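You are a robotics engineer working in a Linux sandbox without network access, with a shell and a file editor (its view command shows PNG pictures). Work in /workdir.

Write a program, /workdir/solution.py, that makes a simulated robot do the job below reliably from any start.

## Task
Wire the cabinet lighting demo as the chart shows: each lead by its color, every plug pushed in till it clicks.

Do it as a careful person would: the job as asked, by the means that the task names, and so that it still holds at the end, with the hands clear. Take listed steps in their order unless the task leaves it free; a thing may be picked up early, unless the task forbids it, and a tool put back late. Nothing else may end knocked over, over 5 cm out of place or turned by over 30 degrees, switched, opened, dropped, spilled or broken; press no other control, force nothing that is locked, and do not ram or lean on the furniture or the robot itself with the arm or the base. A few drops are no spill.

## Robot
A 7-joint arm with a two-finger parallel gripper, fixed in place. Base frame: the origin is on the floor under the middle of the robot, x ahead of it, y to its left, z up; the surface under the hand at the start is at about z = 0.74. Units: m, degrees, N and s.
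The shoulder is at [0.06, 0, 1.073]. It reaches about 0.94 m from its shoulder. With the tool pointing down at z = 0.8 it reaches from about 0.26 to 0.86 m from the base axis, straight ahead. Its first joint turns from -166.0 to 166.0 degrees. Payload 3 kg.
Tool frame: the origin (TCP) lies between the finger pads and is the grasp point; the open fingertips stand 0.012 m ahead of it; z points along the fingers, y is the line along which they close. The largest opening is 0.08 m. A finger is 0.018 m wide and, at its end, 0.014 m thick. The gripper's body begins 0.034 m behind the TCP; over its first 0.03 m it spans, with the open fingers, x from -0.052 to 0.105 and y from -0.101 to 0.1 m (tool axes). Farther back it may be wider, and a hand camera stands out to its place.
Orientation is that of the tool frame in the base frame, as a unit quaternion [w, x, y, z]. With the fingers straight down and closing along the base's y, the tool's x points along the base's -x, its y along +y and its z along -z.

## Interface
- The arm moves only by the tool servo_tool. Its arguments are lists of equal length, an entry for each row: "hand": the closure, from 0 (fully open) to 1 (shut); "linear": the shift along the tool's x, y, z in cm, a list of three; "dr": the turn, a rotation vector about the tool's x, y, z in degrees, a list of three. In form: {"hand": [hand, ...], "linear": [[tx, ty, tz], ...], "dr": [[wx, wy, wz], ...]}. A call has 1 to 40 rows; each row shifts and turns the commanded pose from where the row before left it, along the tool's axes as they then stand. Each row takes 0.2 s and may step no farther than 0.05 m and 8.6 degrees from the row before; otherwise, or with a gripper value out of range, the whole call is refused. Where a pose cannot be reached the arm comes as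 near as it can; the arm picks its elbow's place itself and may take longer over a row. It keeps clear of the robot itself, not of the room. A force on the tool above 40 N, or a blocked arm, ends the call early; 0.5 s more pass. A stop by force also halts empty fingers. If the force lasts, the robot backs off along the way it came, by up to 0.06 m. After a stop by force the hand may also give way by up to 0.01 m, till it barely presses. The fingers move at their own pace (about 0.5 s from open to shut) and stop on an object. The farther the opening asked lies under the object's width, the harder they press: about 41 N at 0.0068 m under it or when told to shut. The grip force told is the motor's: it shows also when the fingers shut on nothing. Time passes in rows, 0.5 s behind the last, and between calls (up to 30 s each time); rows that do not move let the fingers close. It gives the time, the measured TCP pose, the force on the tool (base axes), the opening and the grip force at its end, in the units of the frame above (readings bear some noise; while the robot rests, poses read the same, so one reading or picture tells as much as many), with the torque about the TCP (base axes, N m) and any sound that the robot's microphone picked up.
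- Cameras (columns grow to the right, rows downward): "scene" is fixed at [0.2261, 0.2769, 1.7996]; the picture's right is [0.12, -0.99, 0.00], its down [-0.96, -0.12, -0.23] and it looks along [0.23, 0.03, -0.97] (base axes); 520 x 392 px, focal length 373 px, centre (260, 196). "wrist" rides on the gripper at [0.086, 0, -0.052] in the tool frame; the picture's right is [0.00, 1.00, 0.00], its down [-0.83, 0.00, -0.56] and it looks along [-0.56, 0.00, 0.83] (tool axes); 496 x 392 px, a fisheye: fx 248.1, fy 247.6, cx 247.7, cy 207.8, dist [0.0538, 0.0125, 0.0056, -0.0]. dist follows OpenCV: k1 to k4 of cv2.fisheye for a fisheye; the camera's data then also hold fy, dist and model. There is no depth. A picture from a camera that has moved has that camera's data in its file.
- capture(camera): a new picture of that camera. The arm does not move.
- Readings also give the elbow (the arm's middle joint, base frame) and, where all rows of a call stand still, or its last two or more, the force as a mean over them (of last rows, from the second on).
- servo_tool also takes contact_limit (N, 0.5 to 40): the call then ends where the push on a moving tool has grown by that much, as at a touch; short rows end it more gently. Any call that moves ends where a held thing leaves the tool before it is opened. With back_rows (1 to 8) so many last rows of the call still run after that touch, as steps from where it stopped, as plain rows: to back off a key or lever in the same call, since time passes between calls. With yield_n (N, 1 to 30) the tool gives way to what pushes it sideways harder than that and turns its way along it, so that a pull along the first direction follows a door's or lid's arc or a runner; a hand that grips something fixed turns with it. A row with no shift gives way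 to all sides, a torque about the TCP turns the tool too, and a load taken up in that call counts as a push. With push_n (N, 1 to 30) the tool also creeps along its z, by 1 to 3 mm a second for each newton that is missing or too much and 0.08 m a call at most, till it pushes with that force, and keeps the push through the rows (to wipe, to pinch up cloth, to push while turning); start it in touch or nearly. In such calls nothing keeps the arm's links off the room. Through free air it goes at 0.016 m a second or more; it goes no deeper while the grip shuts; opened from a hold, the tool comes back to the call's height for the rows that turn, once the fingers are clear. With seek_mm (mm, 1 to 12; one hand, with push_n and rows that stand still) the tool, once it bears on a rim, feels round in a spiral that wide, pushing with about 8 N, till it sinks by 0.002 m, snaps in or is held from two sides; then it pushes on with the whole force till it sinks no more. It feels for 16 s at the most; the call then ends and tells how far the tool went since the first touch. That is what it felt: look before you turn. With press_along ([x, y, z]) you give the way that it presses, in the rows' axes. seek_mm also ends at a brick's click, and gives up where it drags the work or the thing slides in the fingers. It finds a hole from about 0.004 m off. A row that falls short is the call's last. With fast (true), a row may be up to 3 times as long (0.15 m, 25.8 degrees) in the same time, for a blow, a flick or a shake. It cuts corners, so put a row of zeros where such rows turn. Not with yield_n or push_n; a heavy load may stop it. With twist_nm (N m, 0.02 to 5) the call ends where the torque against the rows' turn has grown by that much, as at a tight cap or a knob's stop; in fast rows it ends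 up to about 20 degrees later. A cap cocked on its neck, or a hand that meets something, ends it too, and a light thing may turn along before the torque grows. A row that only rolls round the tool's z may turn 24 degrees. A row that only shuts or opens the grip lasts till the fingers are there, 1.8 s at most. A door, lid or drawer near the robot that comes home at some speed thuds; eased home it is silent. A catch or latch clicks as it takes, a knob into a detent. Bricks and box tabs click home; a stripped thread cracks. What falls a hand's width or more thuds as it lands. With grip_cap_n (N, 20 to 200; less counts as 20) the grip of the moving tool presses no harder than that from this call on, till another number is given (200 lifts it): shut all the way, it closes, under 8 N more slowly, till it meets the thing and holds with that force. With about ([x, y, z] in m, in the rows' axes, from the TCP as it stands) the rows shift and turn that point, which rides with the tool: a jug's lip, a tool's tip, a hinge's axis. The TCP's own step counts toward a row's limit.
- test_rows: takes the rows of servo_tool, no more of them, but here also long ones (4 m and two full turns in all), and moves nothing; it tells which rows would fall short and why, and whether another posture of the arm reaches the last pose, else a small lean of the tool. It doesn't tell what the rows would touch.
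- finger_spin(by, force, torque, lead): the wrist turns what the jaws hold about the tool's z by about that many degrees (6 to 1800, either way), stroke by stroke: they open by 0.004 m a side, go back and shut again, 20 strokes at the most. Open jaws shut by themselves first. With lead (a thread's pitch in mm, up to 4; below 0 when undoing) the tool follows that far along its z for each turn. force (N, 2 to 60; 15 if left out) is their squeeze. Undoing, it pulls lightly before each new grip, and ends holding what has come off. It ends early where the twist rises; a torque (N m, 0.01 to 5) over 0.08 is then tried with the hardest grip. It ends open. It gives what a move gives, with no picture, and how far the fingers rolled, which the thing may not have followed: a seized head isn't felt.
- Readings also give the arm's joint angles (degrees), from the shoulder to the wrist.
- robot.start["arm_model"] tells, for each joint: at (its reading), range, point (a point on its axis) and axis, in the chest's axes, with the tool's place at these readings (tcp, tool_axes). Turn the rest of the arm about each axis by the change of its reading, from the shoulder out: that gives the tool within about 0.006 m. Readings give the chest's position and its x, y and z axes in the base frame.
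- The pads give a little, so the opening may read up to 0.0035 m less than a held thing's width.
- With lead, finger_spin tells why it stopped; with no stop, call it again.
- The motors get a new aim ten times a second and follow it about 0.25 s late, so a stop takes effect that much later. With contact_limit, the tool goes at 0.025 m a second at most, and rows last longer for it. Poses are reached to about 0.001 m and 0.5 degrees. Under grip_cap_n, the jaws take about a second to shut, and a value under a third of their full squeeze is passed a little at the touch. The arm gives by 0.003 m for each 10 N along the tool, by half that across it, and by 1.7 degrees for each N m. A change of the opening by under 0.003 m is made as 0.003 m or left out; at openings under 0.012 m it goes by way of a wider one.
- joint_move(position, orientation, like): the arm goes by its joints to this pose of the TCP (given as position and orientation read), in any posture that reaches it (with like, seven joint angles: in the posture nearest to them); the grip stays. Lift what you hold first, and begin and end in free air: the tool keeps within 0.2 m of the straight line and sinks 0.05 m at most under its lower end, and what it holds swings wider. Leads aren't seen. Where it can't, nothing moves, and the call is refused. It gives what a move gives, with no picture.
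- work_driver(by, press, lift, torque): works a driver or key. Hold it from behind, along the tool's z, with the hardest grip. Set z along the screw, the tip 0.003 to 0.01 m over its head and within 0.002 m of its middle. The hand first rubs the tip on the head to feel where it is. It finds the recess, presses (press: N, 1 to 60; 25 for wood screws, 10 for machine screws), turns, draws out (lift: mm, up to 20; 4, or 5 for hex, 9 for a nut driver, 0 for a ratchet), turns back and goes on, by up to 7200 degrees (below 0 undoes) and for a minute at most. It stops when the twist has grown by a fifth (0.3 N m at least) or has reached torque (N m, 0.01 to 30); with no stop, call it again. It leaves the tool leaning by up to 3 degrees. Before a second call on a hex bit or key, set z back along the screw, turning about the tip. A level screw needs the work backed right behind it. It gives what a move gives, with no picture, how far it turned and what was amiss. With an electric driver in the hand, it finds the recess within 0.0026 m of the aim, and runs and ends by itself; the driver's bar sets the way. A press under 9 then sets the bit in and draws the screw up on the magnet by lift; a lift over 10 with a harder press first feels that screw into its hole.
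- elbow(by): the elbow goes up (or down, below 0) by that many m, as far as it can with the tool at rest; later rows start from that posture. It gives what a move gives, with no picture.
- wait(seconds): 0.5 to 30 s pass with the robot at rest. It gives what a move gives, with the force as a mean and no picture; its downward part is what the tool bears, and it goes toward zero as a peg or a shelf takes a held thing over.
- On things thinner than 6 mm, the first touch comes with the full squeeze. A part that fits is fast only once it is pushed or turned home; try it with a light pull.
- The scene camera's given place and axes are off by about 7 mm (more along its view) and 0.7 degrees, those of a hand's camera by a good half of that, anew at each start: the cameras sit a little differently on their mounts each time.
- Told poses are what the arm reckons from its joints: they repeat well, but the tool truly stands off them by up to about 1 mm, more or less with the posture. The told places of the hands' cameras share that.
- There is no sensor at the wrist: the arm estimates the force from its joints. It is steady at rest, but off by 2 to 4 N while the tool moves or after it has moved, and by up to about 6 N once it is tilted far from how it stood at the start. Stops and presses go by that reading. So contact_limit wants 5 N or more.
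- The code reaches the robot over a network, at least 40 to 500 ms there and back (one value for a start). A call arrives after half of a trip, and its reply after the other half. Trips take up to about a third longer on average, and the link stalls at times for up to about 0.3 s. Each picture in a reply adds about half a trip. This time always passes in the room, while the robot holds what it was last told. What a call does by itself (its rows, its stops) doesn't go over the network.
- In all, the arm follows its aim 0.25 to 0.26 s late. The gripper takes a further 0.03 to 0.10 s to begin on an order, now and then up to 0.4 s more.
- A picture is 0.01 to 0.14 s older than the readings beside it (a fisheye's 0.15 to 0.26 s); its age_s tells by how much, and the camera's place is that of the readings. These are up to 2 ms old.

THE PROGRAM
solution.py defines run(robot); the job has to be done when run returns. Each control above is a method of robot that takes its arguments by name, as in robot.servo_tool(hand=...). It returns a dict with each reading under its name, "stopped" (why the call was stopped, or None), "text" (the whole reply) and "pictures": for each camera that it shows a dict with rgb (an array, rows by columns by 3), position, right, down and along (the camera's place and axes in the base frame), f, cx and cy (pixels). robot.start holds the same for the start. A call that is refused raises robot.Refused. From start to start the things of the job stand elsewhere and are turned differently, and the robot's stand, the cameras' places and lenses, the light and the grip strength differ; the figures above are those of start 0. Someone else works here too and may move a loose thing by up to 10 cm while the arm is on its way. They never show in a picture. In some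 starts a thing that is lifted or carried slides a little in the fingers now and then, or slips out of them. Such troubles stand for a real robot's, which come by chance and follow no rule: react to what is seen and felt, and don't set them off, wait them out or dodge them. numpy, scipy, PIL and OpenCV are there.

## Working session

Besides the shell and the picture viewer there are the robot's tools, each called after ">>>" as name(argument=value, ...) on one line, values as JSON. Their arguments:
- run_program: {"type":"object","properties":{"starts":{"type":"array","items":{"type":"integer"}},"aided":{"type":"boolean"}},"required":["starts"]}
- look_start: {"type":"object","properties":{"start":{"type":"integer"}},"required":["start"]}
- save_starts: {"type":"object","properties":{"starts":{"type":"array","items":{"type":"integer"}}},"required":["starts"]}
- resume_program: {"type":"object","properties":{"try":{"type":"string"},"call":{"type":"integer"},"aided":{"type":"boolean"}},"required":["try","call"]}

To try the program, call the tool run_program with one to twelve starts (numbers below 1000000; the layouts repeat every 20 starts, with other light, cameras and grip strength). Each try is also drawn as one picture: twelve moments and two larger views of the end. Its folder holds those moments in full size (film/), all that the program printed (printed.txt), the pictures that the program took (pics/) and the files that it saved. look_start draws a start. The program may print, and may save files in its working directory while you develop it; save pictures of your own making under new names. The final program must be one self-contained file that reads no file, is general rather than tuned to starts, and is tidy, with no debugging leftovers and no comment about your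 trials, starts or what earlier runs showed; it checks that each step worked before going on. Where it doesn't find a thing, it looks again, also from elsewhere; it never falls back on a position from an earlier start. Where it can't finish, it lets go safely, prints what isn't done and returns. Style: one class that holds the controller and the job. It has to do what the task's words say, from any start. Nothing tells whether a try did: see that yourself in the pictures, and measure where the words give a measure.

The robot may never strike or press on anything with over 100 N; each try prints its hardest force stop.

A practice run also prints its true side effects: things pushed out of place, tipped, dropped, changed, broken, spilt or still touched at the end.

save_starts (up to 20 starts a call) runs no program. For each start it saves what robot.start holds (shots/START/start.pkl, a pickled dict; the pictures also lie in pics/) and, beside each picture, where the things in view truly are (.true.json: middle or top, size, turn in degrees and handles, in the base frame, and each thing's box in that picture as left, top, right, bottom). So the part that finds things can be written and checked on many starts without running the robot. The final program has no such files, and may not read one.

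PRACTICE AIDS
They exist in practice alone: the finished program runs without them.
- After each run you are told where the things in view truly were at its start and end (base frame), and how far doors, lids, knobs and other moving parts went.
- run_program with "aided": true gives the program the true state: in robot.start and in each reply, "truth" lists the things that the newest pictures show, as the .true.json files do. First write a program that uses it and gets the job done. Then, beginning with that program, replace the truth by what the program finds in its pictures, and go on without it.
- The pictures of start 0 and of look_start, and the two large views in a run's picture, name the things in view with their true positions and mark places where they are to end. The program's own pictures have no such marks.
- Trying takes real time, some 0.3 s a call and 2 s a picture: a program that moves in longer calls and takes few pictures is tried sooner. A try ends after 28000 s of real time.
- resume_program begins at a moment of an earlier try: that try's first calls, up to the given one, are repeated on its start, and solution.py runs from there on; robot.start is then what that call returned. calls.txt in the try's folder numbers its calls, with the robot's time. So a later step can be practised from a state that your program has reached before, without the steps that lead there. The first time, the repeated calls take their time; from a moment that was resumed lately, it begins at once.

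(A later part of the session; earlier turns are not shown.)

View /workdir/dev/g.png

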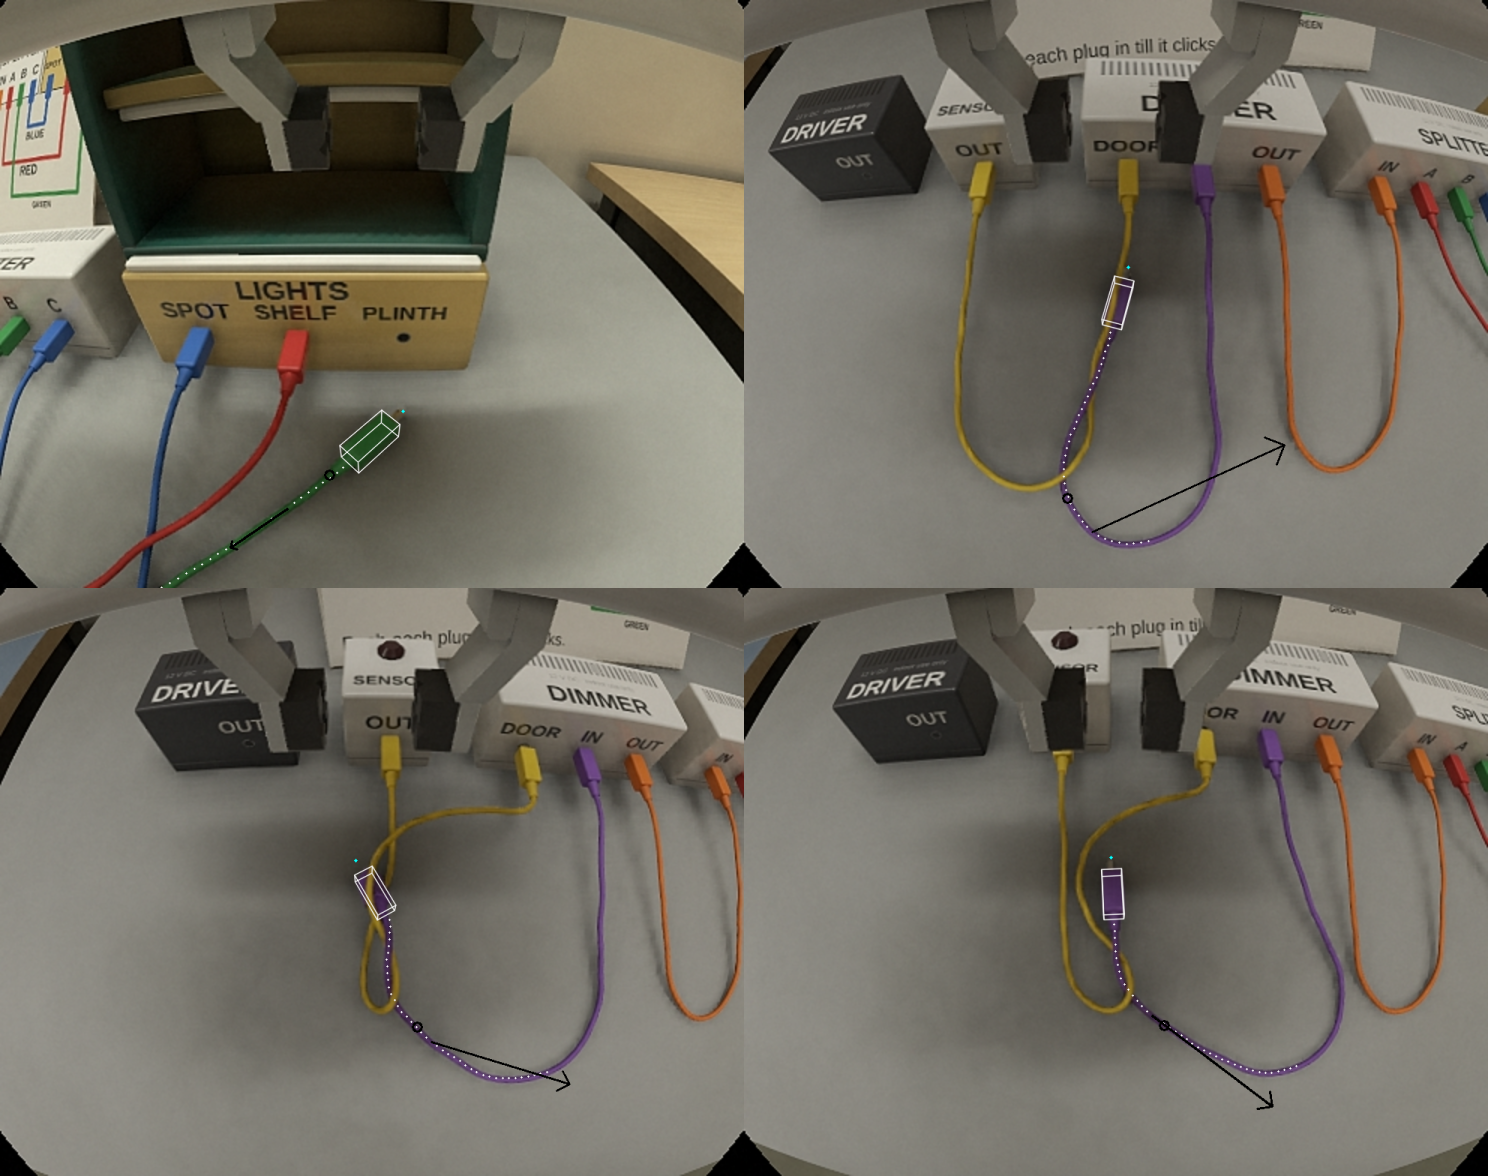

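>>> run_program(starts=[55,50,46,43,41,40,45,49,52,53,58,59])

```text
start 55: the program ran to its end; ended at 874 s after 520 calls; force stops 0; side effects: none; picture: runs/017_start55/film.png
truly, at the start (base frame, m): purple lead middle [0.364, 0.384, 0.743]; purple plug middle [0.363, 0.501, 0.746], turned -20.0 degrees; purple plug middle [0.439, 0.474, 0.746], turned -20.0 degrees; yellow lead middle [0.238, 0.478, 0.743]; yellow plug middle [0.282, 0.586, 0.746], turned -42.0 degrees; yellow plug middle [0.341, 0.532, 0.746], turned -42.0 degrees; orange lead middle [0.485, 0.334, 0.743]; orange plug middle [0.53, 0.441, 0.746], turned -43.0 degrees; orange plug middle [0.589, 0.387, 0.746], turned -43.0 degrees; red lead middle [0.731, 0.036, 0.743]; red plug middle [0.821, 0.109, 0.746], turned -71.0 degrees; red plug middle [0.847, 0.033, 0.746], turned -71.0 degrees; green lead middle [0.467, 0.228, 0.743]; green plug middle [0.474, 0.344, 0.746], turned -23.0 degrees; green plug middle [0.548, 0.313, 0.746], turned -24.0 degrees; blue lead middle [0.555, 0.14, 0.742]
truly, at the end (base frame, m): purple lead middle [0.41, 0.513, 0.755]; purple plug middle [0.393, 0.662, 0.77], turned -45.0 degrees; purple plug middle [0.559, 0.496, 0.77], turned -45.0 degrees; yellow lead middle [0.415, 0.487, 0.756]; yellow plug middle [0.46, 0.594, 0.77], turned -45.0 degrees; yellow plug middle [0.526, 0.529, 0.771], turned -45.0 degrees; orange lead middle [0.547, 0.355, 0.755]; orange plug middle [0.592, 0.462, 0.77], turned -45.0 degrees; orange plug middle [0.657, 0.397, 0.77], turned -45.0 degrees; red lead middle [0.713, 0.214, 0.757]; red plug middle [0.689, 0.366, 0.77], turned -45.0 degrees; red plug middle [0.863, 0.191, 0.77], turned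 -45.0 degrees; green lead middle [0.747, 0.182, 0.758]; green plug middle [0.72, 0.335, 0.77], turned -45.0 degrees; green plug middle [0.902, 0.153, 0.77], turned -47.0 degrees; blue lead middle [0.717, 0.187, 0.752]
Trying again: dropped on purpose.
Trying again: dropped on purpose.
Trying again: dropped on purpose.
Trying again: dropped on purpose.
All twelve plugs clicked in as the chart shows and are still home.

start 50: the program ran to its end; ended at 849 s after 527 calls; force stops 0; side effects: none; picture: runs/017_start50/film.png
truly, at the start (base frame, m): purple lead middle [0.336, 0.35, 0.743]; purple plug middle [0.383, 0.457, 0.746], turned -44.0 degrees; purple plug middle [0.44, 0.402, 0.746], turned -44.0 degrees; yellow lead middle [0.272, 0.508, 0.743]; yellow plug middle [0.338, 0.604, 0.746], turned -55.0 degrees; yellow plug middle [0.384, 0.538, 0.746], turned -55.0 degrees; orange lead middle [0.425, 0.26, 0.743]; orange plug middle [0.478, 0.364, 0.746], turned -47.0 degrees; orange plug middle [0.532, 0.305, 0.746], turned -47.0 degrees; red lead middle [0.667, -0.001, 0.743]; red plug middle [0.766, 0.06, 0.746], turned -78.0 degrees; red plug middle [0.783, -0.018, 0.746], turned -78.0 degrees; green lead middle [0.542, 0.121, 0.744]; green plug middle [0.562, 0.236, 0.746], turned -30.0 degrees; green plug middle [0.631, 0.196, 0.746], turned -32.0 degrees; blue lead middle [0.578, 0.144, 0.743]
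truly, at the end (base frame, m): purple lead middle [0.411, 0.442, 0.754]; purple plug middle [0.393, 0.59, 0.769], turned -44.0 degrees; purple plug middle [0.559, 0.425, 0.77], turned -45.0 degrees; yellow lead middle [0.415, 0.417, 0.755]; yellow plug middle [0.46, 0.524, 0.77], turned -45.0 degrees; yellow plug middle [0.526, 0.458, 0.77], turned -45.0 degrees; orange lead middle [0.55, 0.282, 0.755]; orange plug middle [0.592, 0.392, 0.77], turned -45.0 degrees; orange plug middle [0.657, 0.326, 0.77], turned -45.0 degrees; red lead middle [0.71, 0.146, 0.755]; red plug middle [0.689, 0.295, 0.77], turned -45.0 degrees; red plug middle [0.862, 0.121, 0.77], turned -48.0 degrees; green lead middle [0.751, 0.109, 0.756]; green plug middle [0.72, 0.264, 0.77], turned -45.0 degrees; green plug middle [0.902, 0.082, 0.77], turned -45.0 degrees; blue lead middle [0.706, 0.128, 0.753]
Trying again: dropped on purpose.
Trying again: dropped on purpose.
Trying again: dropped on purpose.
Trying again: dropped on purpose.
All twelve plugs clicked in as the chart shows and are still home.

start 46: the program ran to its end; ended at 1630 s after 1096 calls; force stops 0; side effects: none; picture: runs/017_start46/film.png
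truly, at the start (base frame, m): purple lead middle [0.265, 0.493, 0.744]; purple plug middle [0.351, 0.573, 0.746], turned -64.0 degrees; purple plug middle [0.381, 0.499, 0.746], turned -69.0 degrees; yellow lead middle [0.225, 0.583, 0.744]; yellow plug middle [0.227, 0.703, 0.746], turned -19.0 degrees; yellow plug middle [0.299, 0.67, 0.746], turned -23.0 degrees; orange lead middle [0.368, 0.454, 0.743]; orange plug middle [0.442, 0.544, 0.746], turned -60.0 degrees; orange plug middle [0.483, 0.475, 0.746], turned -60.0 degrees; red lead middle [0.635, 0.04, 0.742]; red plug middle [0.684, 0.146, 0.746], turned -45.0 degrees; red plug middle [0.741, 0.09, 0.746], turned -45.0 degrees; green lead middle [0.585, 0.245, 0.743]; green plug middle [0.582, 0.362, 0.746], turned -19.0 degrees; green plug middle [0.658, 0.337, 0.746], turned -18.0 degrees; blue lead middle [0.571, 0.165, 0.744]
truly, at the end (base frame, m): purple lead middle [0.37, 0.558, 0.754]; purple plug middle [0.358, 0.697, 0.77], turned -45.0 degrees; purple plug middle [0.524, 0.531, 0.77], turned -45.0 degrees; yellow lead middle [0.303, 0.655, 0.751]; yellow plug middle [0.425, 0.63, 0.77], turned -45.0 degrees; yellow plug middle [0.253, 0.562, 0.746], turned -167.0 degrees; orange lead middle [0.502, 0.405, 0.754]; orange plug middle [0.557, 0.498, 0.77], turned -46.0 degrees; orange plug middle [0.622, 0.433, 0.77], turned -46.0 degrees; red lead middle [0.677, 0.25, 0.757]; red plug middle [0.653, 0.401, 0.77], turned -45.0 degrees; red plug middle [0.828, 0.227, 0.77], turned -45.0 degrees; green lead middle [0.713, 0.218, 0.758]; green plug middle [0.684, 0.37, 0.77], turned -45.0 degrees; green plug middle [0.867, 0.188, 0.77], turned -45.0 degrees; blue lead middle [0.68, 0.223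, 0.753]
Trying again: there is no room yet to take the green cord.
Trying again: there is no room yet to take the purple cord.
Trying again: there is no room yet to take the purple cord.
Trying again: the fingers met something on their way down.
Trying again: the fingers met something on their way down.
Trying again: dropped on purpose.
Trying again: dropped on purpose.
Trying again: dropped on purpose.
Trying again: dropped on purpose.
Trying again: a plug is no longer home.
Trying again: there is no room yet to take the yellow cord.
Trying again: there is no room yet to take the yellow cord.
Trying again: the fingers met something on their way down.
Trying again: the arm finds no way there.
Trying again: the arm finds no way there.
Trying again: the arm finds no way there.
Trying again: the arm finds no way there.
Trying again: the arm finds no way there.
Trying again: the arm finds no way there.
Trying again: the arm finds no way there.
Trying again: the arm finds no way there.
Trying again: the arm finds no way there.
Trying again: the arm finds no way there.
Trying again: the arm finds no way there.
Trying again: the arm finds no way there.
Trying again: the arm finds no way there.
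Trying again: the arm finds no way there.
Trying again: the arm finds no way there.
Trying again: the arm finds no way there.
Trying again: the arm finds no way there.
Stopped: there were too many setbacks. Not done: dimmer DOOR.

start 43: the program ran to its end; ended at 871 s after 530 calls; force stops 0; side effects: none; picture: runs/017_start43/film.png
truly, at the start (base frame, m): purple lead middle [0.343, 0.452, 0.743]; purple plug middle [0.386, 0.561, 0.746], turned -41.0 degrees; purple plug middle [0.446, 0.508, 0.746], turned -41.0 degrees; yellow lead middle [0.271, 0.538, 0.743]; yellow plug middle [0.281, 0.655, 0.746], turned -25.0 degrees; yellow plug middle [0.354, 0.621, 0.746], turned -25.0 degrees; orange lead middle [0.422, 0.39, 0.743]; orange plug middle [0.503, 0.473, 0.746], turned -64.0 degrees; orange plug middle [0.538, 0.401, 0.746], turned -64.0 degrees; red lead middle [0.695, 0.034, 0.743]; red plug middle [0.753, 0.135, 0.746], turned -50.0 degrees; red plug middle [0.804, 0.074, 0.746], turned -50.0 degrees; green lead middle [0.539, 0.276, 0.743]; green plug middle [0.584, 0.383, 0.746], turned -43.0 degrees; green plug middle [0.643, 0.329, 0.746], turned -43.0 degrees; blue lead middle [0.523, 0.123, 0.74]
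truly, at the end (base frame, m): purple lead middle [0.419, 0.509, 0.763]; purple plug middle [0.393, 0.661, 0.77], turned -44.0 degrees; purple plug middle [0.559, 0.496, 0.77], turned -45.0 degrees; yellow lead middle [0.41, 0.493, 0.758]; yellow plug middle [0.46, 0.594, 0.77], turned -45.0 degrees; yellow plug middle [0.526, 0.529, 0.771], turned -45.0 degrees; orange lead middle [0.552, 0.35, 0.755]; orange plug middle [0.592, 0.462, 0.77], turned -45.0 degrees; orange plug middle [0.657, 0.397, 0.77], turned -45.0 degrees; red lead middle [0.712, 0.215, 0.757]; red plug middle [0.689, 0.366, 0.77], turned -45.0 degrees; red plug middle [0.863, 0.191, 0.771], turned -45.0 degrees; green lead middle [0.748, 0.182, 0.757]; green plug middle [0.72, 0.335, 0.77], turned -45.0 degrees; green plug middle [0.902, 0.153, 0.77], turned -45.0 degrees; blue lead middle [0.713, 0.191, 0.751]
Trying again: dropped on purpose.
Trying again: dropped on purpose.
Trying again: dropped on purpose.
Trying again: dropped on purpose.
Trying again: there is no room yet to take the yellow cord.
Trying again: there is no room yet to take the yellow cord.
All twelve plugs clicked in as the chart shows and are still home.

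start 41: the program ran to its end; ended at 1108 s after 559 calls; force stops 0; side effects: none; picture: runs/017_start41/film.png
truly, at the start (base frame, m): purple lead middle [0.226, 0.387, 0.743]; purple plug middle [0.266, 0.497, 0.746], turned -40.0 degrees; purple plug middle [0.327, 0.446, 0.746], turned -40.0 degrees; yellow lead middle [0.144, 0.545, 0.743]; yellow plug middle [0.206, 0.644, 0.746], turned -52.0 degrees; yellow plug middle [0.255, 0.581, 0.746], turned -52.0 degrees; orange lead middle [0.376, 0.298, 0.743]; orange plug middle [0.428, 0.403, 0.746], turned -46.0 degrees; orange plug middle [0.483, 0.345, 0.746], turned -46.0 degrees; red lead middle [0.655, 0.051, 0.743]; red plug middle [0.725, 0.144, 0.746], turned -57.0 degrees; red plug middle [0.768, 0.077, 0.746], turned -57.0 degrees; green lead middle [0.464, 0.224, 0.743]; green plug middle [0.51, 0.331, 0.746], turned -43.0 degrees; green plug middle [0.568, 0.276, 0.746], turned -43.0 degrees; blue lead middle [0.431, 0.099, 0.742]
truly, at the end (base frame, m): purple lead middle [0.304, 0.479, 0.753]; purple plug middle [0.287, 0.626, 0.77], turned -45.0 degrees; purple plug middle [0.453, 0.46, 0.77], turned -45.0 degrees; yellow lead middle [0.309, 0.452, 0.755]; yellow plug middle [0.354, 0.559, 0.77], turned -45.0 degrees; yellow plug middle [0.42, 0.493, 0.77], turned -45.0 degrees; orange lead middle [0.441, 0.32, 0.755]; orange plug middle [0.486, 0.427, 0.77], turned -45.0 degrees; orange plug middle [0.551, 0.362, 0.77], turned -45.0 degrees; red lead middle [0.607, 0.179, 0.758]; red plug middle [0.582, 0.331, 0.77], turned -45.0 degrees; red plug middle [0.757, 0.155, 0.77], turned -44.0 degrees; green lead middle [0.644, 0.144, 0.757]; green plug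 middle [0.614, 0.299, 0.77], turned -42.0 degrees; green plug middle [0.796, 0.117, 0.77], turned -46.0 degrees; blue lead middle [0.627, 0.143, 0.753]
Trying again: dropped on purpose.
Trying again: dropped on purpose.
Trying again: dropped on purpose.
Trying again: dropped on purpose.
All twelve plugs clicked in as the chart shows and are still home.

start 40: the program ran to its end; ended at 1668 s after 955 calls; force stops 0; side effects: none; picture: runs/017_start40/film.png
truly, at the start (base frame, m): purple lead middle [0.275, 0.32, 0.743]; purple plug middle [0.36, 0.399, 0.746], turned -67.0 degrees; purple plug middle [0.391, 0.326, 0.746], turned -67.0 degrees; yellow lead middle [0.167, 0.48, 0.743]; yellow plug middle [0.26, 0.55, 0.746], turned -74.0 degrees; yellow plug middle [0.283, 0.473, 0.746], turned -74.0 degrees; orange lead middle [0.433, 0.244, 0.743]; orange plug middle [0.489, 0.346, 0.746], turned -49.0 degrees; orange plug middle [0.541, 0.286, 0.746], turned -49.0 degrees; red lead middle [0.728, -0.13, 0.743]; red plug middle [0.748, -0.015, 0.746], turned -30.0 degrees; red plug middle [0.817, -0.055, 0.746], turned -30.0 degrees; green lead middle [0.531, 0.141, 0.743]; green plug middle [0.558, 0.255, 0.746], turned -33.0 degrees; green plug middle [0.625, 0.211, 0.746], turned -33.0 degrees; blue lead middle [0.533, 0.052, 0.744]
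truly, at the end (base frame, m): purple lead middle [0.375, 0.407, 0.755]; purple plug middle [0.358, 0.556, 0.77], turned -45.0 degrees; purple plug middle [0.524, 0.389, 0.77], turned -45.0 degrees; yellow lead middle [0.38, 0.381, 0.755]; yellow plug middle [0.425, 0.488, 0.77], turned -45.0 degrees; yellow plug middle [0.491, 0.423, 0.77], turned -45.0 degrees; orange lead middle [0.512, 0.249, 0.755]; orange plug middle [0.557, 0.356, 0.77], turned -45.0 degrees; orange plug middle [0.622, 0.291, 0.77], turned -44.0 degrees; red lead middle [0.675, 0.109, 0.759]; red plug middle [0.653, 0.26, 0.77], turned -45.0 degrees; red plug middle [0.827, 0.085, 0.77], turned -46.0 degrees; green lead middle [0.629, 0.101, 0.75]; green plug middle [0.684, 0.229, 0.77], turned -45.0 degrees; green plug middle [0.76, 0.062, 0.747], turned -80.0 degrees; blue lead middle [0.676, 0.086, 0.752]
Trying again: dropped on purpose.
Trying again: dropped on purpose.
Trying again: dropped on purpose.
Trying again: dropped on purpose.
Trying again: there is no room yet to take the green cord.
Trying again: there is no room yet to take the green cord.
Trying again: the fingers met something on their way down.
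Trying again: there is no room yet to take the green cord.
Trying again: the fingers met something on their way down.
Trying again: there is no room yet to take the green cord.
Trying again: the fingers met something on their way down.
Trying again: the fingers met something on their way down.
Trying again: the fingers met something on their way down.
Trying again: the fingers met something on their way down.
Trying again: the fingers met something on their way down.
Trying again: the fingers met something on their way down.
Trying again: the fingers met something on their way down.
Trying again: the fingers met something on their way down.
Trying again: the fingers met something on their way down.
Trying again: the fingers met something on their way down.
Trying again: the fingers met something on their way down.
Trying again: the fingers met something on their way down.
Trying again: the fingers met something on their way down.
Trying again: the fingers met something on their way down.
Trying again: the fingers met something on their way down.
Trying again: the fingers met something on their way down.
Trying again: the fingers met something on their way down.
Trying again: the fingers met something on their way down.
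Trying again: the fingers met something on their way down.
Trying again: the fingers met something on their way down.
Stopped: there were too many setbacks. Not done: lights PLINTH.

start 45: the program ran to its end; ended at 1415 s after 894 calls; force stops 0; side effects: none; picture: runs/017_start45/film.png
truly, at the start (base frame, m): purple lead middle [0.361, 0.356, 0.743]; purple plug middle [0.368, 0.472, 0.746], turned -23.0 degrees; purple plug middle [0.441, 0.44, 0.746], turned -23.0 degrees; yellow lead middle [0.256, 0.508, 0.743]; yellow plug middle [0.308, 0.613, 0.746], turned -46.0 degrees; yellow plug middle [0.363, 0.555, 0.746], turned -46.0 degrees; orange lead middle [0.472, 0.259, 0.743]; orange plug middle [0.523, 0.358, 0.746], turned -42.0 degrees; orange plug middle [0.583, 0.305, 0.746], turned -42.0 degrees; red lead middle [0.644, 0.027, 0.743]; red plug middle [0.708, 0.123, 0.746], turned -57.0 degrees; red plug middle [0.757, 0.058, 0.746], turned -54.0 degrees; green lead middle [0.482, 0.147, 0.742]; green plug middle [0.534, 0.25, 0.746], turned -45.0 degrees; green plug middle [0.59, 0.193, 0.746], turned -47.0 degrees; blue lead middle [0.556, 0.072, 0.743]
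truly, at the end (base frame, m): purple lead middle [0.411, 0.442, 0.755]; purple plug middle [0.393, 0.591, 0.77], turned -45.0 degrees; purple plug middle [0.559, 0.425, 0.77], turned -45.0 degrees; yellow lead middle [0.415, 0.416, 0.755]; yellow plug middle [0.46, 0.524, 0.77], turned -45.0 degrees; yellow plug middle [0.526, 0.458, 0.77], turned -45.0 degrees; orange lead middle [0.542, 0.29, 0.755]; orange plug middle [0.592, 0.391, 0.77], turned -45.0 degrees; orange plug middle [0.657, 0.326, 0.77], turned -45.0 degrees; red lead middle [0.711, 0.144, 0.758]; red plug middle [0.689, 0.295, 0.77], turned -45.0 degrees; red plug middle [0.863, 0.121, 0.77], turned -46.0 degrees; green lead middle [0.749, 0.109, 0.754]; green plug middle [0.719, 0.263, 0.77], turned -42.0 degrees; green plug middle [0.901, 0.082, 0.77], turned -48.0 degrees; blue lead middle [0.709, 0.116, 0.749]
Trying again: dropped on purpose.
Trying again: dropped on purpose.
Trying again: dropped on purpose.
Trying again: dropped on purpose.
Trying again: the green plug sits too askew in the fingers.
Trying again: there is no room yet to take the blue cord.
Trying again: there is no room yet to take the blue cord.
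Trying again: there is no room yet to take the blue cord.
Trying again: there is no room yet to take the blue cord.
Trying again: the fingers met something on their way down.
Trying again: the fingers met something on their way down.
Trying again: the fingers met something on their way down.
Trying again: there is no room yet to take the blue cord.
Trying again: the fingers met something on their way down.
Trying again: there is no room yet to take the blue cord.
Trying again: the fingers met something on their way down.
Trying again: the fingers met something on their way down.
Trying again: the fingers met something on their way down.
Trying again: the fingers met something on their way down.
Trying again: the fingers met something on their way down.
Trying again: the fingers met something on their way down.
Trying again: the fingers met something on their way down.
Trying again: the fingers met something on their way down.
Trying again: the fingers met something on their way down.
Trying again: the fingers met something on their way down.
Trying again: the fingers met something on their way down.
Trying again: the fingers met something on their way down.
Trying again: the fingers met something on their way down.
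Trying again: the fingers met something on their way down.
Trying again: the fingers met something on their way down.
Stopped: there were too many setbacks. Not done: lights SPOT.

start 49: the program ran to its end; ended at 1415 s after 913 calls; force stops 0; side effects: none; picture: runs/017_start49/film.png
truly, at the start (base frame, m): purple lead middle [0.278, 0.401, 0.743]; purple plug middle [0.361, 0.492, 0.746], turned -74.0 degrees; purple plug middle [0.383, 0.415, 0.746], turned -74.0 degrees; yellow lead middle [0.177, 0.411, 0.743]; yellow plug middle [0.22, 0.519, 0.746], turned -42.0 degrees; yellow plug middle [0.28, 0.466, 0.746], turned -42.0 degrees; orange lead middle [0.371, 0.335, 0.743]; orange plug middle [0.469, 0.399, 0.746], turned -77.0 degrees; orange plug middle [0.487, 0.321, 0.746], turned -77.0 degrees; red lead middle [0.733, -0.056, 0.743]; red plug middle [0.749, 0.059, 0.746], turned -28.0 degrees; red plug middle [0.82, 0.022, 0.746], turned -28.0 degrees; green lead middle [0.52, 0.178, 0.743]; green plug middle [0.575, 0.28, 0.746], turned -48.0 degrees; green plug middle [0.628, 0.22, 0.746], turned -48.0 degrees; blue lead middle [0.601, 0.032, 0.743]
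truly, at the end (base frame, m): purple lead middle [0.346, 0.438, 0.755]; purple plug middle [0.322, 0.591, 0.77], turned -45.0 degrees; purple plug middle [0.488, 0.425, 0.77], turned -45.0 degrees; yellow lead middle [0.345, 0.416, 0.755]; yellow plug middle [0.389, 0.524, 0.77], turned -45.0 degrees; yellow plug middle [0.455, 0.458, 0.77], turned -45.0 degrees; orange lead middle [0.476, 0.284, 0.753]; orange plug middle [0.522, 0.391, 0.77], turned -45.0 degrees; orange plug middle [0.586, 0.326, 0.769], turned -45.0 degrees; red lead middle [0.66, 0.099, 0.751]; red plug middle [0.608, 0.246, 0.749], turned 8.0 degrees; red plug middle [0.792, 0.121, 0.77], turned -45.0 degrees; green lead middle [0.677, 0.112, 0.756]; green plug middle [0.649, 0.264, 0.77], turned -44.0 degrees; green plug middle [0.831, 0.082, 0.77], turned -47.0 degrees; blue lead middle [0.644, 0.119, 0.75]
Trying again: dropped on purpose.
Trying again: dropped on purpose.
Trying again: dropped on purpose.
Trying again: the fingers did not get the red cord.
Trying again: dropped on purpose.
Trying again: there is no room yet to take the red cord.
Trying again: there is no room yet to take the red cord.
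Trying again: the fingers met something on their way down.
Trying again: there is no room yet to take the red cord.
Trying again: the fingers met something on their way down.
Trying again: there is no room yet to take the red cord.
Trying again: the fingers met something on their way down.
Trying again: the fingers met something on their way down.
Trying again: the fingers met something on their way down.
Trying again: the fingers met something on their way down.
Trying again: the fingers met something on their way down.
Trying again: the fingers met something on their way down.
Trying again: the fingers met something on their way down.
Trying again: the fingers met something on their way down.
Trying again: the fingers met something on their way down.
Trying again: the fingers met something on their way down.
Trying again: the fingers met something on their way down.
Trying again: the fingers met something on their way down.
Trying again: the fingers met something on their way down.
Trying again: the fingers met something on their way down.
Trying again: the fingers met something on their way down.
Trying again: the fingers met something on their way down.
Trying again: the fingers met something on their way down.
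Trying again: the fingers met something on their way down.
Trying again: the fingers met something on their way down.
Stopped: there were too many setbacks. Not done: splitter A.

start 52: the program ran to its end; ended at 1034 s after 709 calls; force stops 0; side effects: none; picture: runs/017_start52/film.png
truly, at the start (base frame, m): purple lead middle [0.308, 0.342, 0.743]; purple plug middle [0.389, 0.425, 0.746], turned -64.0 degrees; purple plug middle [0.425, 0.353, 0.746], turned -64.0 degrees; yellow lead middle [0.252, 0.475, 0.743]; yellow plug middle [0.325, 0.565, 0.746], turned -59.0 degrees; yellow plug middle [0.366, 0.497, 0.746], turned -59.0 degrees; orange lead middle [0.407, 0.364, 0.743]; orange plug middle [0.452, 0.472, 0.746], turned -43.0 degrees; orange plug middle [0.51, 0.418, 0.746], turned -43.0 degrees; red lead middle [0.777, -0.1, 0.743]; red plug middle [0.776, 0.017, 0.746], turned -20.0 degrees; red plug middle [0.852, -0.01, 0.746], turned -20.0 degrees; green lead middle [0.494, 0.132, 0.742]; green plug middle [0.539, 0.24, 0.746], turned -43.0 degrees; green plug middle [0.598, 0.185, 0.746], turned -43.0 degrees; blue lead middle [0.704, 0.081, 0.743]
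truly, at the end (base frame, m): purple lead middle [0.411, 0.442, 0.756]; purple plug middle [0.393, 0.591, 0.77], turned -45.0 degrees; purple plug middle [0.559, 0.425, 0.77], turned -46.0 degrees; yellow lead middle [0.429, 0.405, 0.754]; yellow plug middle [0.459, 0.522, 0.77], turned -43.0 degrees; yellow plug middle [0.526, 0.458, 0.77], turned -44.0 degrees; orange lead middle [0.546, 0.285, 0.755]; orange plug middle [0.592, 0.392, 0.77], turned -45.0 degrees; orange plug middle [0.657, 0.327, 0.77], turned -46.0 degrees; red lead middle [0.712, 0.144, 0.759]; red plug middle [0.689, 0.295, 0.77], turned -45.0 degrees; red plug middle [0.863, 0.12, 0.771], turned -45.0 degrees; green lead middle [0.748, 0.111, 0.758]; green plug middle [0.72, 0.264, 0.77], turned -45.0 degrees; green plug middle [0.902, 0.082, 0.769], turned -45.0 degrees; blue lead middle [0.712, 0.121, 0.753]
Trying again: dropped on purpose.
Trying again: dropped on purpose.
Trying again: dropped on purpose.
Trying again: dropped on purpose.
Trying again: there is no room yet to take the purple cord.
Trying again: there is no room yet to take the purple cord.
Trying again: there is no room yet to take the purple cord.
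Trying again: there is no room yet to take the purple cord.
Trying again: the fingers met something on their way down.
Trying again: there is no room yet to take the purple cord.
Trying again: the fingers met something on their way down.
Trying again: there is no room yet to take the purple cord.
Trying again: the fingers met something on their way down.
Trying again: there is no room yet to take the purple cord.
Trying again: a plug is no longer home.
All twelve plugs clicked in as the chart shows and are still home.

start 53: the program ran to its end; ended at 904 s after 527 calls; force stops 0; side effects: none; picture: runs/017_start53/film.png
truly, at the start (base frame, m): purple lead middle [0.353, 0.331, 0.743]; purple plug middle [0.434, 0.415, 0.746], turned -64.0 degrees; purple plug middle [0.469, 0.343, 0.746], turned -64.0 degrees; yellow lead middle [0.193, 0.35, 0.742]; yellow plug middle [0.258, 0.447, 0.746], turned -54.0 degrees; yellow plug middle [0.305, 0.383, 0.746], turned -54.0 degrees; orange lead middle [0.502, 0.211, 0.743]; orange plug middle [0.532, 0.324, 0.746], turned -35.0 degrees; orange plug middle [0.597, 0.278, 0.746], turned -35.0 degrees; red lead middle [0.666, -0.126, 0.742]; red plug middle [0.745, -0.04, 0.746], turned -63.0 degrees; red plug middle [0.781, -0.111, 0.746], turned -63.0 degrees; green lead middle [0.57, 0.102, 0.743]; green plug middle [0.632, 0.197, 0.746], turned -48.0 degrees; green plug middle [0.685, 0.137, 0.746], turned -48.0 degrees; blue lead middle [0.54, -0.012, 0.741]
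truly, at the end (base frame, m): purple lead middle [0.411, 0.372, 0.754]; purple plug middle [0.393, 0.52, 0.77], turned -45.0 degrees; purple plug middle [0.559, 0.354, 0.77], turned -45.0 degrees; yellow lead middle [0.419, 0.342, 0.755]; yellow plug middle [0.46, 0.453, 0.77], turned -45.0 degrees; yellow plug middle [0.526, 0.387, 0.77], turned -45.0 degrees; orange lead middle [0.551, 0.21, 0.754]; orange plug middle [0.592, 0.321, 0.77], turned -45.0 degrees; orange plug middle [0.657, 0.256, 0.769], turned -45.0 degrees; red lead middle [0.712, 0.073, 0.757]; red plug middle [0.689, 0.225, 0.77], turned -45.0 degrees; red plug middle [0.863, 0.05, 0.77], turned -45.0 degrees; green lead middle [0.747, 0.042, 0.758]; green plug middle [0.72, 0.193, 0.77], turned -45.0 degrees; green plug middle [0.902, 0.011, 0.769], turned -45.0 degrees; blue lead middle [0.711, 0.051, 0.752]
Trying again: dropped on purpose.
Trying again: dropped on purpose.
Trying again: dropped on purpose.
Trying again: dropped on purpose.
All twelve plugs clicked in as the chart shows and are still home.

start 58: the program ran to its end; ended at 1142 s after 643 calls; force stops 0; side effects: none; picture: runs/017_start58/film.png
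truly, at the start (base frame, m): purple lead middle [0.365, 0.363, 0.743]; purple plug middle [0.387, 0.478, 0.746], turned -31.0 degrees; purple plug middle [0.456, 0.437, 0.746], turned -31.0 degrees; yellow lead middle [0.189, 0.481, 0.743]; yellow plug middle [0.282, 0.552, 0.746], turned -73.0 degrees; yellow plug middle [0.305, 0.475, 0.746], turned -73.0 degrees; orange lead middle [0.443, 0.287, 0.743]; orange plug middle [0.511, 0.383, 0.746], turned -55.0 degrees; orange plug middle [0.555, 0.315, 0.746], turned -52.0 degrees; red lead middle [0.702, -0.095, 0.742]; red plug middle [0.757, 0.008, 0.746], turned -48.0 degrees; red plug middle [0.811, -0.052, 0.746], turned -48.0 degrees; green lead middle [0.431, 0.184, 0.742]; green plug middle [0.487, 0.287, 0.746], turned -52.0 degrees; green plug middle [0.541, 0.224, 0.746], turned -48.0 degrees; blue lead middle [0.658, 0.052, 0.743]
truly, at the end (base frame, m): purple lead middle [0.41, 0.443, 0.755]; purple plug middle [0.393, 0.591, 0.77], turned -45.0 degrees; purple plug middle [0.559, 0.425, 0.77], turned -45.0 degrees; yellow lead middle [0.415, 0.416, 0.756]; yellow plug middle [0.46, 0.524, 0.77], turned -45.0 degrees; yellow plug middle [0.526, 0.458, 0.77], turned -45.0 degrees; orange lead middle [0.547, 0.284, 0.755]; orange plug middle [0.592, 0.391, 0.77], turned -45.0 degrees; orange plug middle [0.657, 0.326, 0.77], turned -45.0 degrees; red lead middle [0.713, 0.144, 0.759]; red plug middle [0.689, 0.295, 0.77], turned -45.0 degrees; red plug middle [0.863, 0.121, 0.77], turned -45.0 degrees; green lead middle [0.74, 0.12, 0.761]; green plug middle [0.72, 0.263, 0.771], turned -43.0 degrees; green plug middle [0.901, 0.082, 0.77], turned -48.0 degrees; blue lead middle [0.712, 0.121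, 0.753]
Trying again: dropped on purpose.
Trying again: dropped on purpose.
Trying again: dropped on purpose.
Trying again: dropped on purpose.
Trying again: there is no room yet to take the red cord.
Trying again: there is no room yet to take the red cord.
Trying again: the fingers met something on their way down.
Trying again: a plug is no longer home.
All twelve plugs clicked in as the chart shows and are still home.

start 59: the program ran to its end; ended at 991 s after 580 calls; force stops 0; side effects: none; picture: runs/017_start59/film.png
truly, at the start (base frame, m): purple lead middle [0.26, 0.33, 0.743]; purple plug middle [0.344, 0.411, 0.746], turned -66.0 degrees; purple plug middle [0.377, 0.338, 0.746], turned -66.0 degrees; yellow lead middle [0.137, 0.391, 0.742]; yellow plug middle [0.231, 0.46, 0.746], turned -74.0 degrees; yellow plug middle [0.253, 0.383, 0.746], turned -74.0 degrees; orange lead middle [0.41, 0.2, 0.743]; orange plug middle [0.438, 0.313, 0.746], turned -34.0 degrees; orange plug middle [0.504, 0.269, 0.746], turned -34.0 degrees; red lead middle [0.795, -0.092, 0.743]; red plug middle [0.786, 0.024, 0.746], turned -16.0 degrees; red plug middle [0.863, 0.003, 0.746], turned -15.0 degrees; green lead middle [0.55, 0.15, 0.743]; green plug middle [0.584, 0.261, 0.746], turned -37.0 degrees; green plug middle [0.648, 0.213, 0.746], turned -37.0 degrees; blue lead middle [0.603, 0.041, 0.743]
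truly, at the end (base frame, m): purple lead middle [0.375, 0.407, 0.755]; purple plug middle [0.358, 0.556, 0.77], turned -45.0 degrees; purple plug middle [0.524, 0.389, 0.77], turned -45.0 degrees; yellow lead middle [0.38, 0.381, 0.755]; yellow plug middle [0.425, 0.488, 0.77], turned -45.0 degrees; yellow plug middle [0.491, 0.423, 0.77], turned -45.0 degrees; orange lead middle [0.511, 0.249, 0.755]; orange plug middle [0.557, 0.356, 0.77], turned -45.0 degrees; orange plug middle [0.622, 0.291, 0.77], turned -45.0 degrees; red lead middle [0.678, 0.108, 0.757]; red plug middle [0.653, 0.26, 0.77], turned -45.0 degrees; red plug middle [0.828, 0.085, 0.77], turned -45.0 degrees; green lead middle [0.713, 0.075, 0.755]; green plug middle [0.684, 0.229, 0.77], turned -44.0 degrees; green plug middle [0.867, 0.046, 0.769], turned -45.0 degrees; blue lead middle [0.699, 0.072, 0.752]
Trying again: the fingers met something on their way down.
Trying again: dropped on purpose.
Trying again: dropped on purpose.
Trying again: a plug is no longer home.
All twelve plugs clicked in as the chart shows and are still home.
```

```bash
cd /workdir; for s in 40 45 49; do echo == $s; awk '/no room yet/{c++} c>=1' runs/017_start$s/log.txt | grep -v "^[A-Z]* t" | sed -E 's/array//g; s/ +/ /g; s/the force on the tool changed by as much as was aske?//' | awk 'NR<=6 || (NR>=40 && NR<=52)' | cut -c1-130; done; echo == 46;  awk '/no longer home/{c++} c>=1' runs/017_start46/log.txt | sed -E 's/array//g; s/ +/ /g; s/the force on the tool changed by as much as was aske?//' | head -50| cut -c1-130
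```

```text
== 40
*** Trying again: there is no room yet to take the green cord.
 seat 11 v74 None
*** Trying again: there is no room yet to take the green cord.
 seat 11 v76 None
 STOP t923 row 10:  w 0.0162 F [0.5, 0.1, 1.4] [ 0.629 -0.173 0.016]
 STOP t931 row 11:  w 0.0241 F [-2.1, 0.1, 2.6] [ 0.629 -0.172 0.016]
 STOP t1214 row 10:  w 0.0162 F [-1.1, 0.4, -0.7] [ 0.64 -0.159 0.016]
 STOP t1223 row 11:  w 0.0241 F [-2.2, -1.3, 2.5] [ 0.64 -0.159 0.016]
*** Trying again: the fingers met something on their way down.
 seat 11 v98 None
 STOP t1248 row 10:  w 0.0162 F [-0.4, -1.3, 2.0] [ 0.651 -0.147 0.015]
 STOP t1256 row 10:  w 0.0241 F [0.2, 0.4, -0.2] [ 0.652 -0.147 0.016]
*** Trying again: the fingers met something on their way down.
 seat 11 v100 None
 STOP t1282 row 11:  w 0.0162 F [-1.0, -0.8, 2.1] [ 0.621 -0.184 0.016]
 STOP t1290 row 10:  w 0.0241 F [-2.6, -1.9, 4.1] [ 0.621 -0.184 0.016]
*** Trying again: the fingers met something on their way down.
 seat 11 v102 None
 STOP t1315 row 10:  w 0.0162 F [0.2, -1.1, -0.1] [ 0.64 -0.159 0.016]
== 45
*** Trying again: there is no room yet to take the blue cord.
 seat 9 v79 None
*** Trying again: there is no room yet to take the blue cord.
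 seat 9 v81 None
*** Trying again: there is no room yet to take the blue cord.
 seat 9 v83 None
 STOP t1116 row 10:  w 0.0164 F [0.1, -0.2, 2.5] [ 0.677 -0.144 0.016]
 STOP t1123 row 11:  w 0.0242 F [-1.1, 1.3, 3.0] [ 0.678 -0.143 0.016]
*** Trying again: the fingers met something on their way down.
 seat 9 v105 None
 STOP t1141 row 11:  w 0.0164 F [-0.7, 1.2, 3.4] [ 0.678 -0.144 0.016]
 STOP t1149 row 11:  w 0.0242 F [0.1, 0.9, 2.4] [ 0.677 -0.144 0.016]
*** Trying again: the fingers met something on their way down.
 seat 9 v107 None
 STOP t1174 row 11:  w 0.0242 F [-0.1, 1.1, 2.7] [ 0.68 -0.129 0.015]
*** Trying again: the fingers met something on their way down.
 seat 9 v109 None
 STOP t1192 row 11:  w 0.0164 F [-1.2, 0.8, 2.0] [ 0.681 -0.129 0.016]
 STOP t1200 row 10:  w 0.0242 F [0.4, 0.5, 3.3] [ 0.681 -0.129 0.015]
== 49
*** Trying again: there is no room yet to take the red cord.
 seat 6 v79 None
*** Trying again: there is no room yet to take the red cord.
 seat 6 v81 None
 STOP t829 row 10:  w 0.0161 F [-1.2, -1.1, 2.8] [ 0.632 -0.163 0.016]
 STOP t836 row 10:  w 0.0241 F [-1.2, -0.2, 2.2] [ 0.631 -0.162 0.016]
 seat 6 v101 None
 STOP t1069 row 11:  w 0.0161 F [-1.5, -0.1, 2.9] [ 0.625 -0.159 0.016]
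 STOP t1076 row 10:  w 0.0241 F [-1.6, -0.2, 2.1] [ 0.625 -0.16 0.016]
*** Trying again: the fingers met something on their way down.
 seat 6 v103 None
 STOP t1097 row 11:  w 0.0159 F [-1.1, -1.8, 1.0] [ 0.613 -0.148 0.016]
 STOP t1104 row 10:  w 0.024 F [-1.7, -2.1, 2.3] [ 0.614 -0.148 0.016]
*** Trying again: the fingers met something on their way down.
 seat 6 v105 None
 STOP t1124 row 10:  w 0.0159 F [-1.8, -0.1, 1.8] [ 0.626 -0.16 0.016]
 STOP t1132 row 11:  w 0.0241 F [-1.0, -3.1, 1.0] [ 0.625 -0.16 0.016]
*** Trying again: the fingers met something on their way down.
 seat 6 v107 None
== 46
*** Trying again: a plug is no longer home.
 seat 2 v128 None
scan (0, -0.13) v132 {'r': [], 'o': [], 'y': [[0.27, -0.06]], 'g': [], 'b': [], 'p': []}
YELLOW t1315 v133 (0.274 -0.058 b-60 f0.88 s0.96)
 take (0.274 -0.058 b-60 f0.88 s0.96) v133 -> 2 cord 40 {} None
 take (0.274 -0.058 b-60 f0.88 s0.96) v133 -> None cord 40 {} None
 tow ('33.6 70', ([ 0.188, -0.104, 0.013]), ([-0.074, -0.05 , 0. ]), ([ 0.198, -0.098, 0.006]))
*** Trying again: there is no room yet to take the yellow cord.
 seat 2 v134 None
YELLOW t1325 v135 (0.274 -0.058 b-61 f0.88 s0.96)
 take (0.274 -0.058 b-61 f0.88 s0.96) v135 -> 2 cord 40 {} None
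 take (0.274 -0.058 b-61 f0.88 s0.96) v135 -> None cord 40 {} None
 tow ('33.9 71', ([ 0.188, -0.104, 0.013]), ([-0.074, -0.051, 0. ]), ([ 0.198, -0.098, 0.006]))
*** Trying again: there is no room yet to take the yellow cord.
 seat 2 v136 None
YELLOW t1334 v137 (0.274 -0.058 b-61 f0.86 s0.95)
 take (0.274 -0.058 b-61 f0.86 s0.95) v137 -> 2 cord 40 {} None
 take (0.274 -0.058 b-61 f0.86 s0.95) v137 -> None cord 40 {} None
 tow ('31.9 67', ([ 0.188, -0.104, 0.013]), ([-0.074, -0.051, 0. ]), ([ 0.198, -0.098, 0.006]))
 STOP t1344 row 10:  w 0.0162 F [0.3, -0.8, 1.1] [ 0.188 -0.104 0.016]
 STOP t1351 row 11:  w 0.0241 F [0.8, -0.6, 1.2] [ 0.187 -0.104 0.016]
*** Trying again: the fingers met something on their way down.
 seat 2 v138 None
YELLOW t1361 v139 (0.276 -0.056 b-62 f0.86 s0.97)
 take (0.276 -0.056 b-62 f0.86 s0.97) v139 -> 2 cord 40 {} None
 take (0.276 -0.056 b-62 f0.86 s0.97) v139 -> None cord 40 {} None
 tow ('30.7 66', ([ 0.196, -0.097, 0.013]), ([-0.051, -0.032, 0. ]), ([ 0.224, -0.082, 0.006]))
 shut w1.9 h13.0
YELLOW t1385 v140 (0.208 -0.064 b-39 f0.89 s1.00)
 take (0.208 -0.064 b-39 f0.89 s1.00) v140 -> 2 cord 40 {'purple': 23} clut 0 tilt 20 back 13 sw 0 op 26
 tow ('31.9 0', ([ 0.107, -0.169, 0.013]), ([-0.027, 0.013, 0. ]), ([ 0.192, -0.085, 0.006]))
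 shut w2.1 h13.1
YELLOW t1408 v141 (0.200 -0.073 b-52 f0.88 s1.00)
 take (0.200 -0.073 b-52 f0.88 s1.00) v141 -> 2 cord 40 {'purple': 23} clut 0 tilt 20 back 5 sw 12 op 31
 tow ('29.3 0', ([ 0.087, -0.152, 0.013]), ([-0.05 , 0.033, 0. ]), ([ 0.153, -0.108, 0.006]))
 shut w2.5 h12.9
YELLOW t1430 v142 (0.171 -0.082 b-63 f0.91 s1.00)
 take (0.171 -0.082 b-63 f0.91 s1.00) v142 -> 2 cord 40 {'purple': 17} clut 29 tilt 15 back 5 sw 12 op 31
 tow ('25.6 0', ([ 0.072, -0.116, 0.013]), ([-0.059, -0.008, 0. ]), ([ 0.118, -0.104, 0.006]))
 shut w2.2 h13.8
YELLOW t1453 v143 (0.122 -0.115 b-82 f0.86 s1.00)
 take (0.122 -0.115 b-82 f0.86 s1.00) v143 -> 2 cord 40 {'purple': 2} clut 12 tilt 15 back 5 sw 0 op 26
 tow ('5.3 0', ([ 0.068, -0.117, 0.013]), ([-0.038, -0.047, 0. ]), ([ 0.065, -0.12 , 0.006]))
 shut w2.2 h12.4
YELLOW t1476 v144 (0.092 -0.183 b-122 f0.88 s1.00)
 take (0.092 -0.183 b-121 f0.89 s1.00) v145 -> 2 cord 40 {} clut 0 tilt 15 back 5 sw 0 op 26
*** Trying again: the arm finds no way there.
 seat 2 v146 None
YELLOW t1487 v147 (0.092 -0.183 b-121 f0.90 s1.00)
 take (0.092 -0.183 b-121 f0.90 s1.00) v147 -> 2 cord 40 {} clut 0 tilt 15 back 5 sw 0 op 26
```

```bash
cd /workdir; for s in 40 45 49; do echo == $s; grep -B4 -m1 "no room yet" runs/017_start$s/log.txt | sed -E 's/array//g; s/ +/ /g' | cut -c1-130; done; cd dev; python3 tr.py 017_start40:75:g 017_start45:106:b 017_start49:80:r 017_start46:133:y
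```

```text
== 40
 seat 11 v71 None
GREEN t885 v72 (0.696 -0.076 b-30 f0.87 s0.94)
 take (0.695 -0.076 b-31 f0.89 s0.95) v73 -> 11 cord 33 {'red': 12} clut 48 tilt 20 back 2 sw 0 op 19
 tow ('63.9 123', ([ 0.628, -0.173, 0.013]), ([-0.103, -0.02 , 0. ]), ([ 0.639, -0.16 , 0.006]))
*** Trying again: there is no room yet to take the green cord.
== 45
BLUE t872 v77 (0.690 -0.023 b-2 f0.48 s0.85)
 take (0.690 -0.023 b-3 f0.88 s0.88) v78 -> 9 cord 29 {'red': 17} None
 take (0.690 -0.023 b-3 f0.88 s0.88) v78 -> None cord 29 {'red': 17} None
 tow ('70.6 139', ([ 0.682, -0.129, 0.013]), ([-0.006, -0.045, 0. ]), ([ 0.688, -0.065, 0.006]))
*** Trying again: there is no room yet to take the blue cord.
== 49
RED t802 v78 (0.509 -0.054 b55 f0.90 s1.00)
 take (0.509 -0.054 b55 f0.90 s1.00) v78 -> 6 cord 40 {'green': 28} None
 take (0.509 -0.054 b55 f0.90 s1.00) v78 -> None cord 40 {'green': 28} None
 tow ('97.9 148', ([ 0.626, -0.158, 0.013]), ([ 0.06 , -0.004, 0. ]), ([ 0.557, -0.088, 0.006]))
*** Trying again: there is no room yet to take the red cord.
green [ 0.695 -0.076  0.006] b-31 fit 0.85 sc 0.94 33 {'red': np.int64(12)} 49 63.3 0.0 0.1 0.1
blue [ 0.69  -0.023  0.006] b-4 fit 0.88 sc 0.88 29 {'red': np.int64(17)} None 148.9 0.0 0.5 0.1
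red [ 0.509 -0.054  0.006] b55 fit 0.89 sc 1.00 40 {'green': np.int64(28)} None 91.6 0.0 0.5 0.0
yellow [ 0.274 -0.058  0.006] b-60 fit 0.88 sc 0.96 40 {} None 33.6 0.0 0.5 0.3
yellow [ 0.09  -0.096  0.006] b131 fit 0.40 sc 0.53 38 {} None None 0.0 0.5 0.2
```

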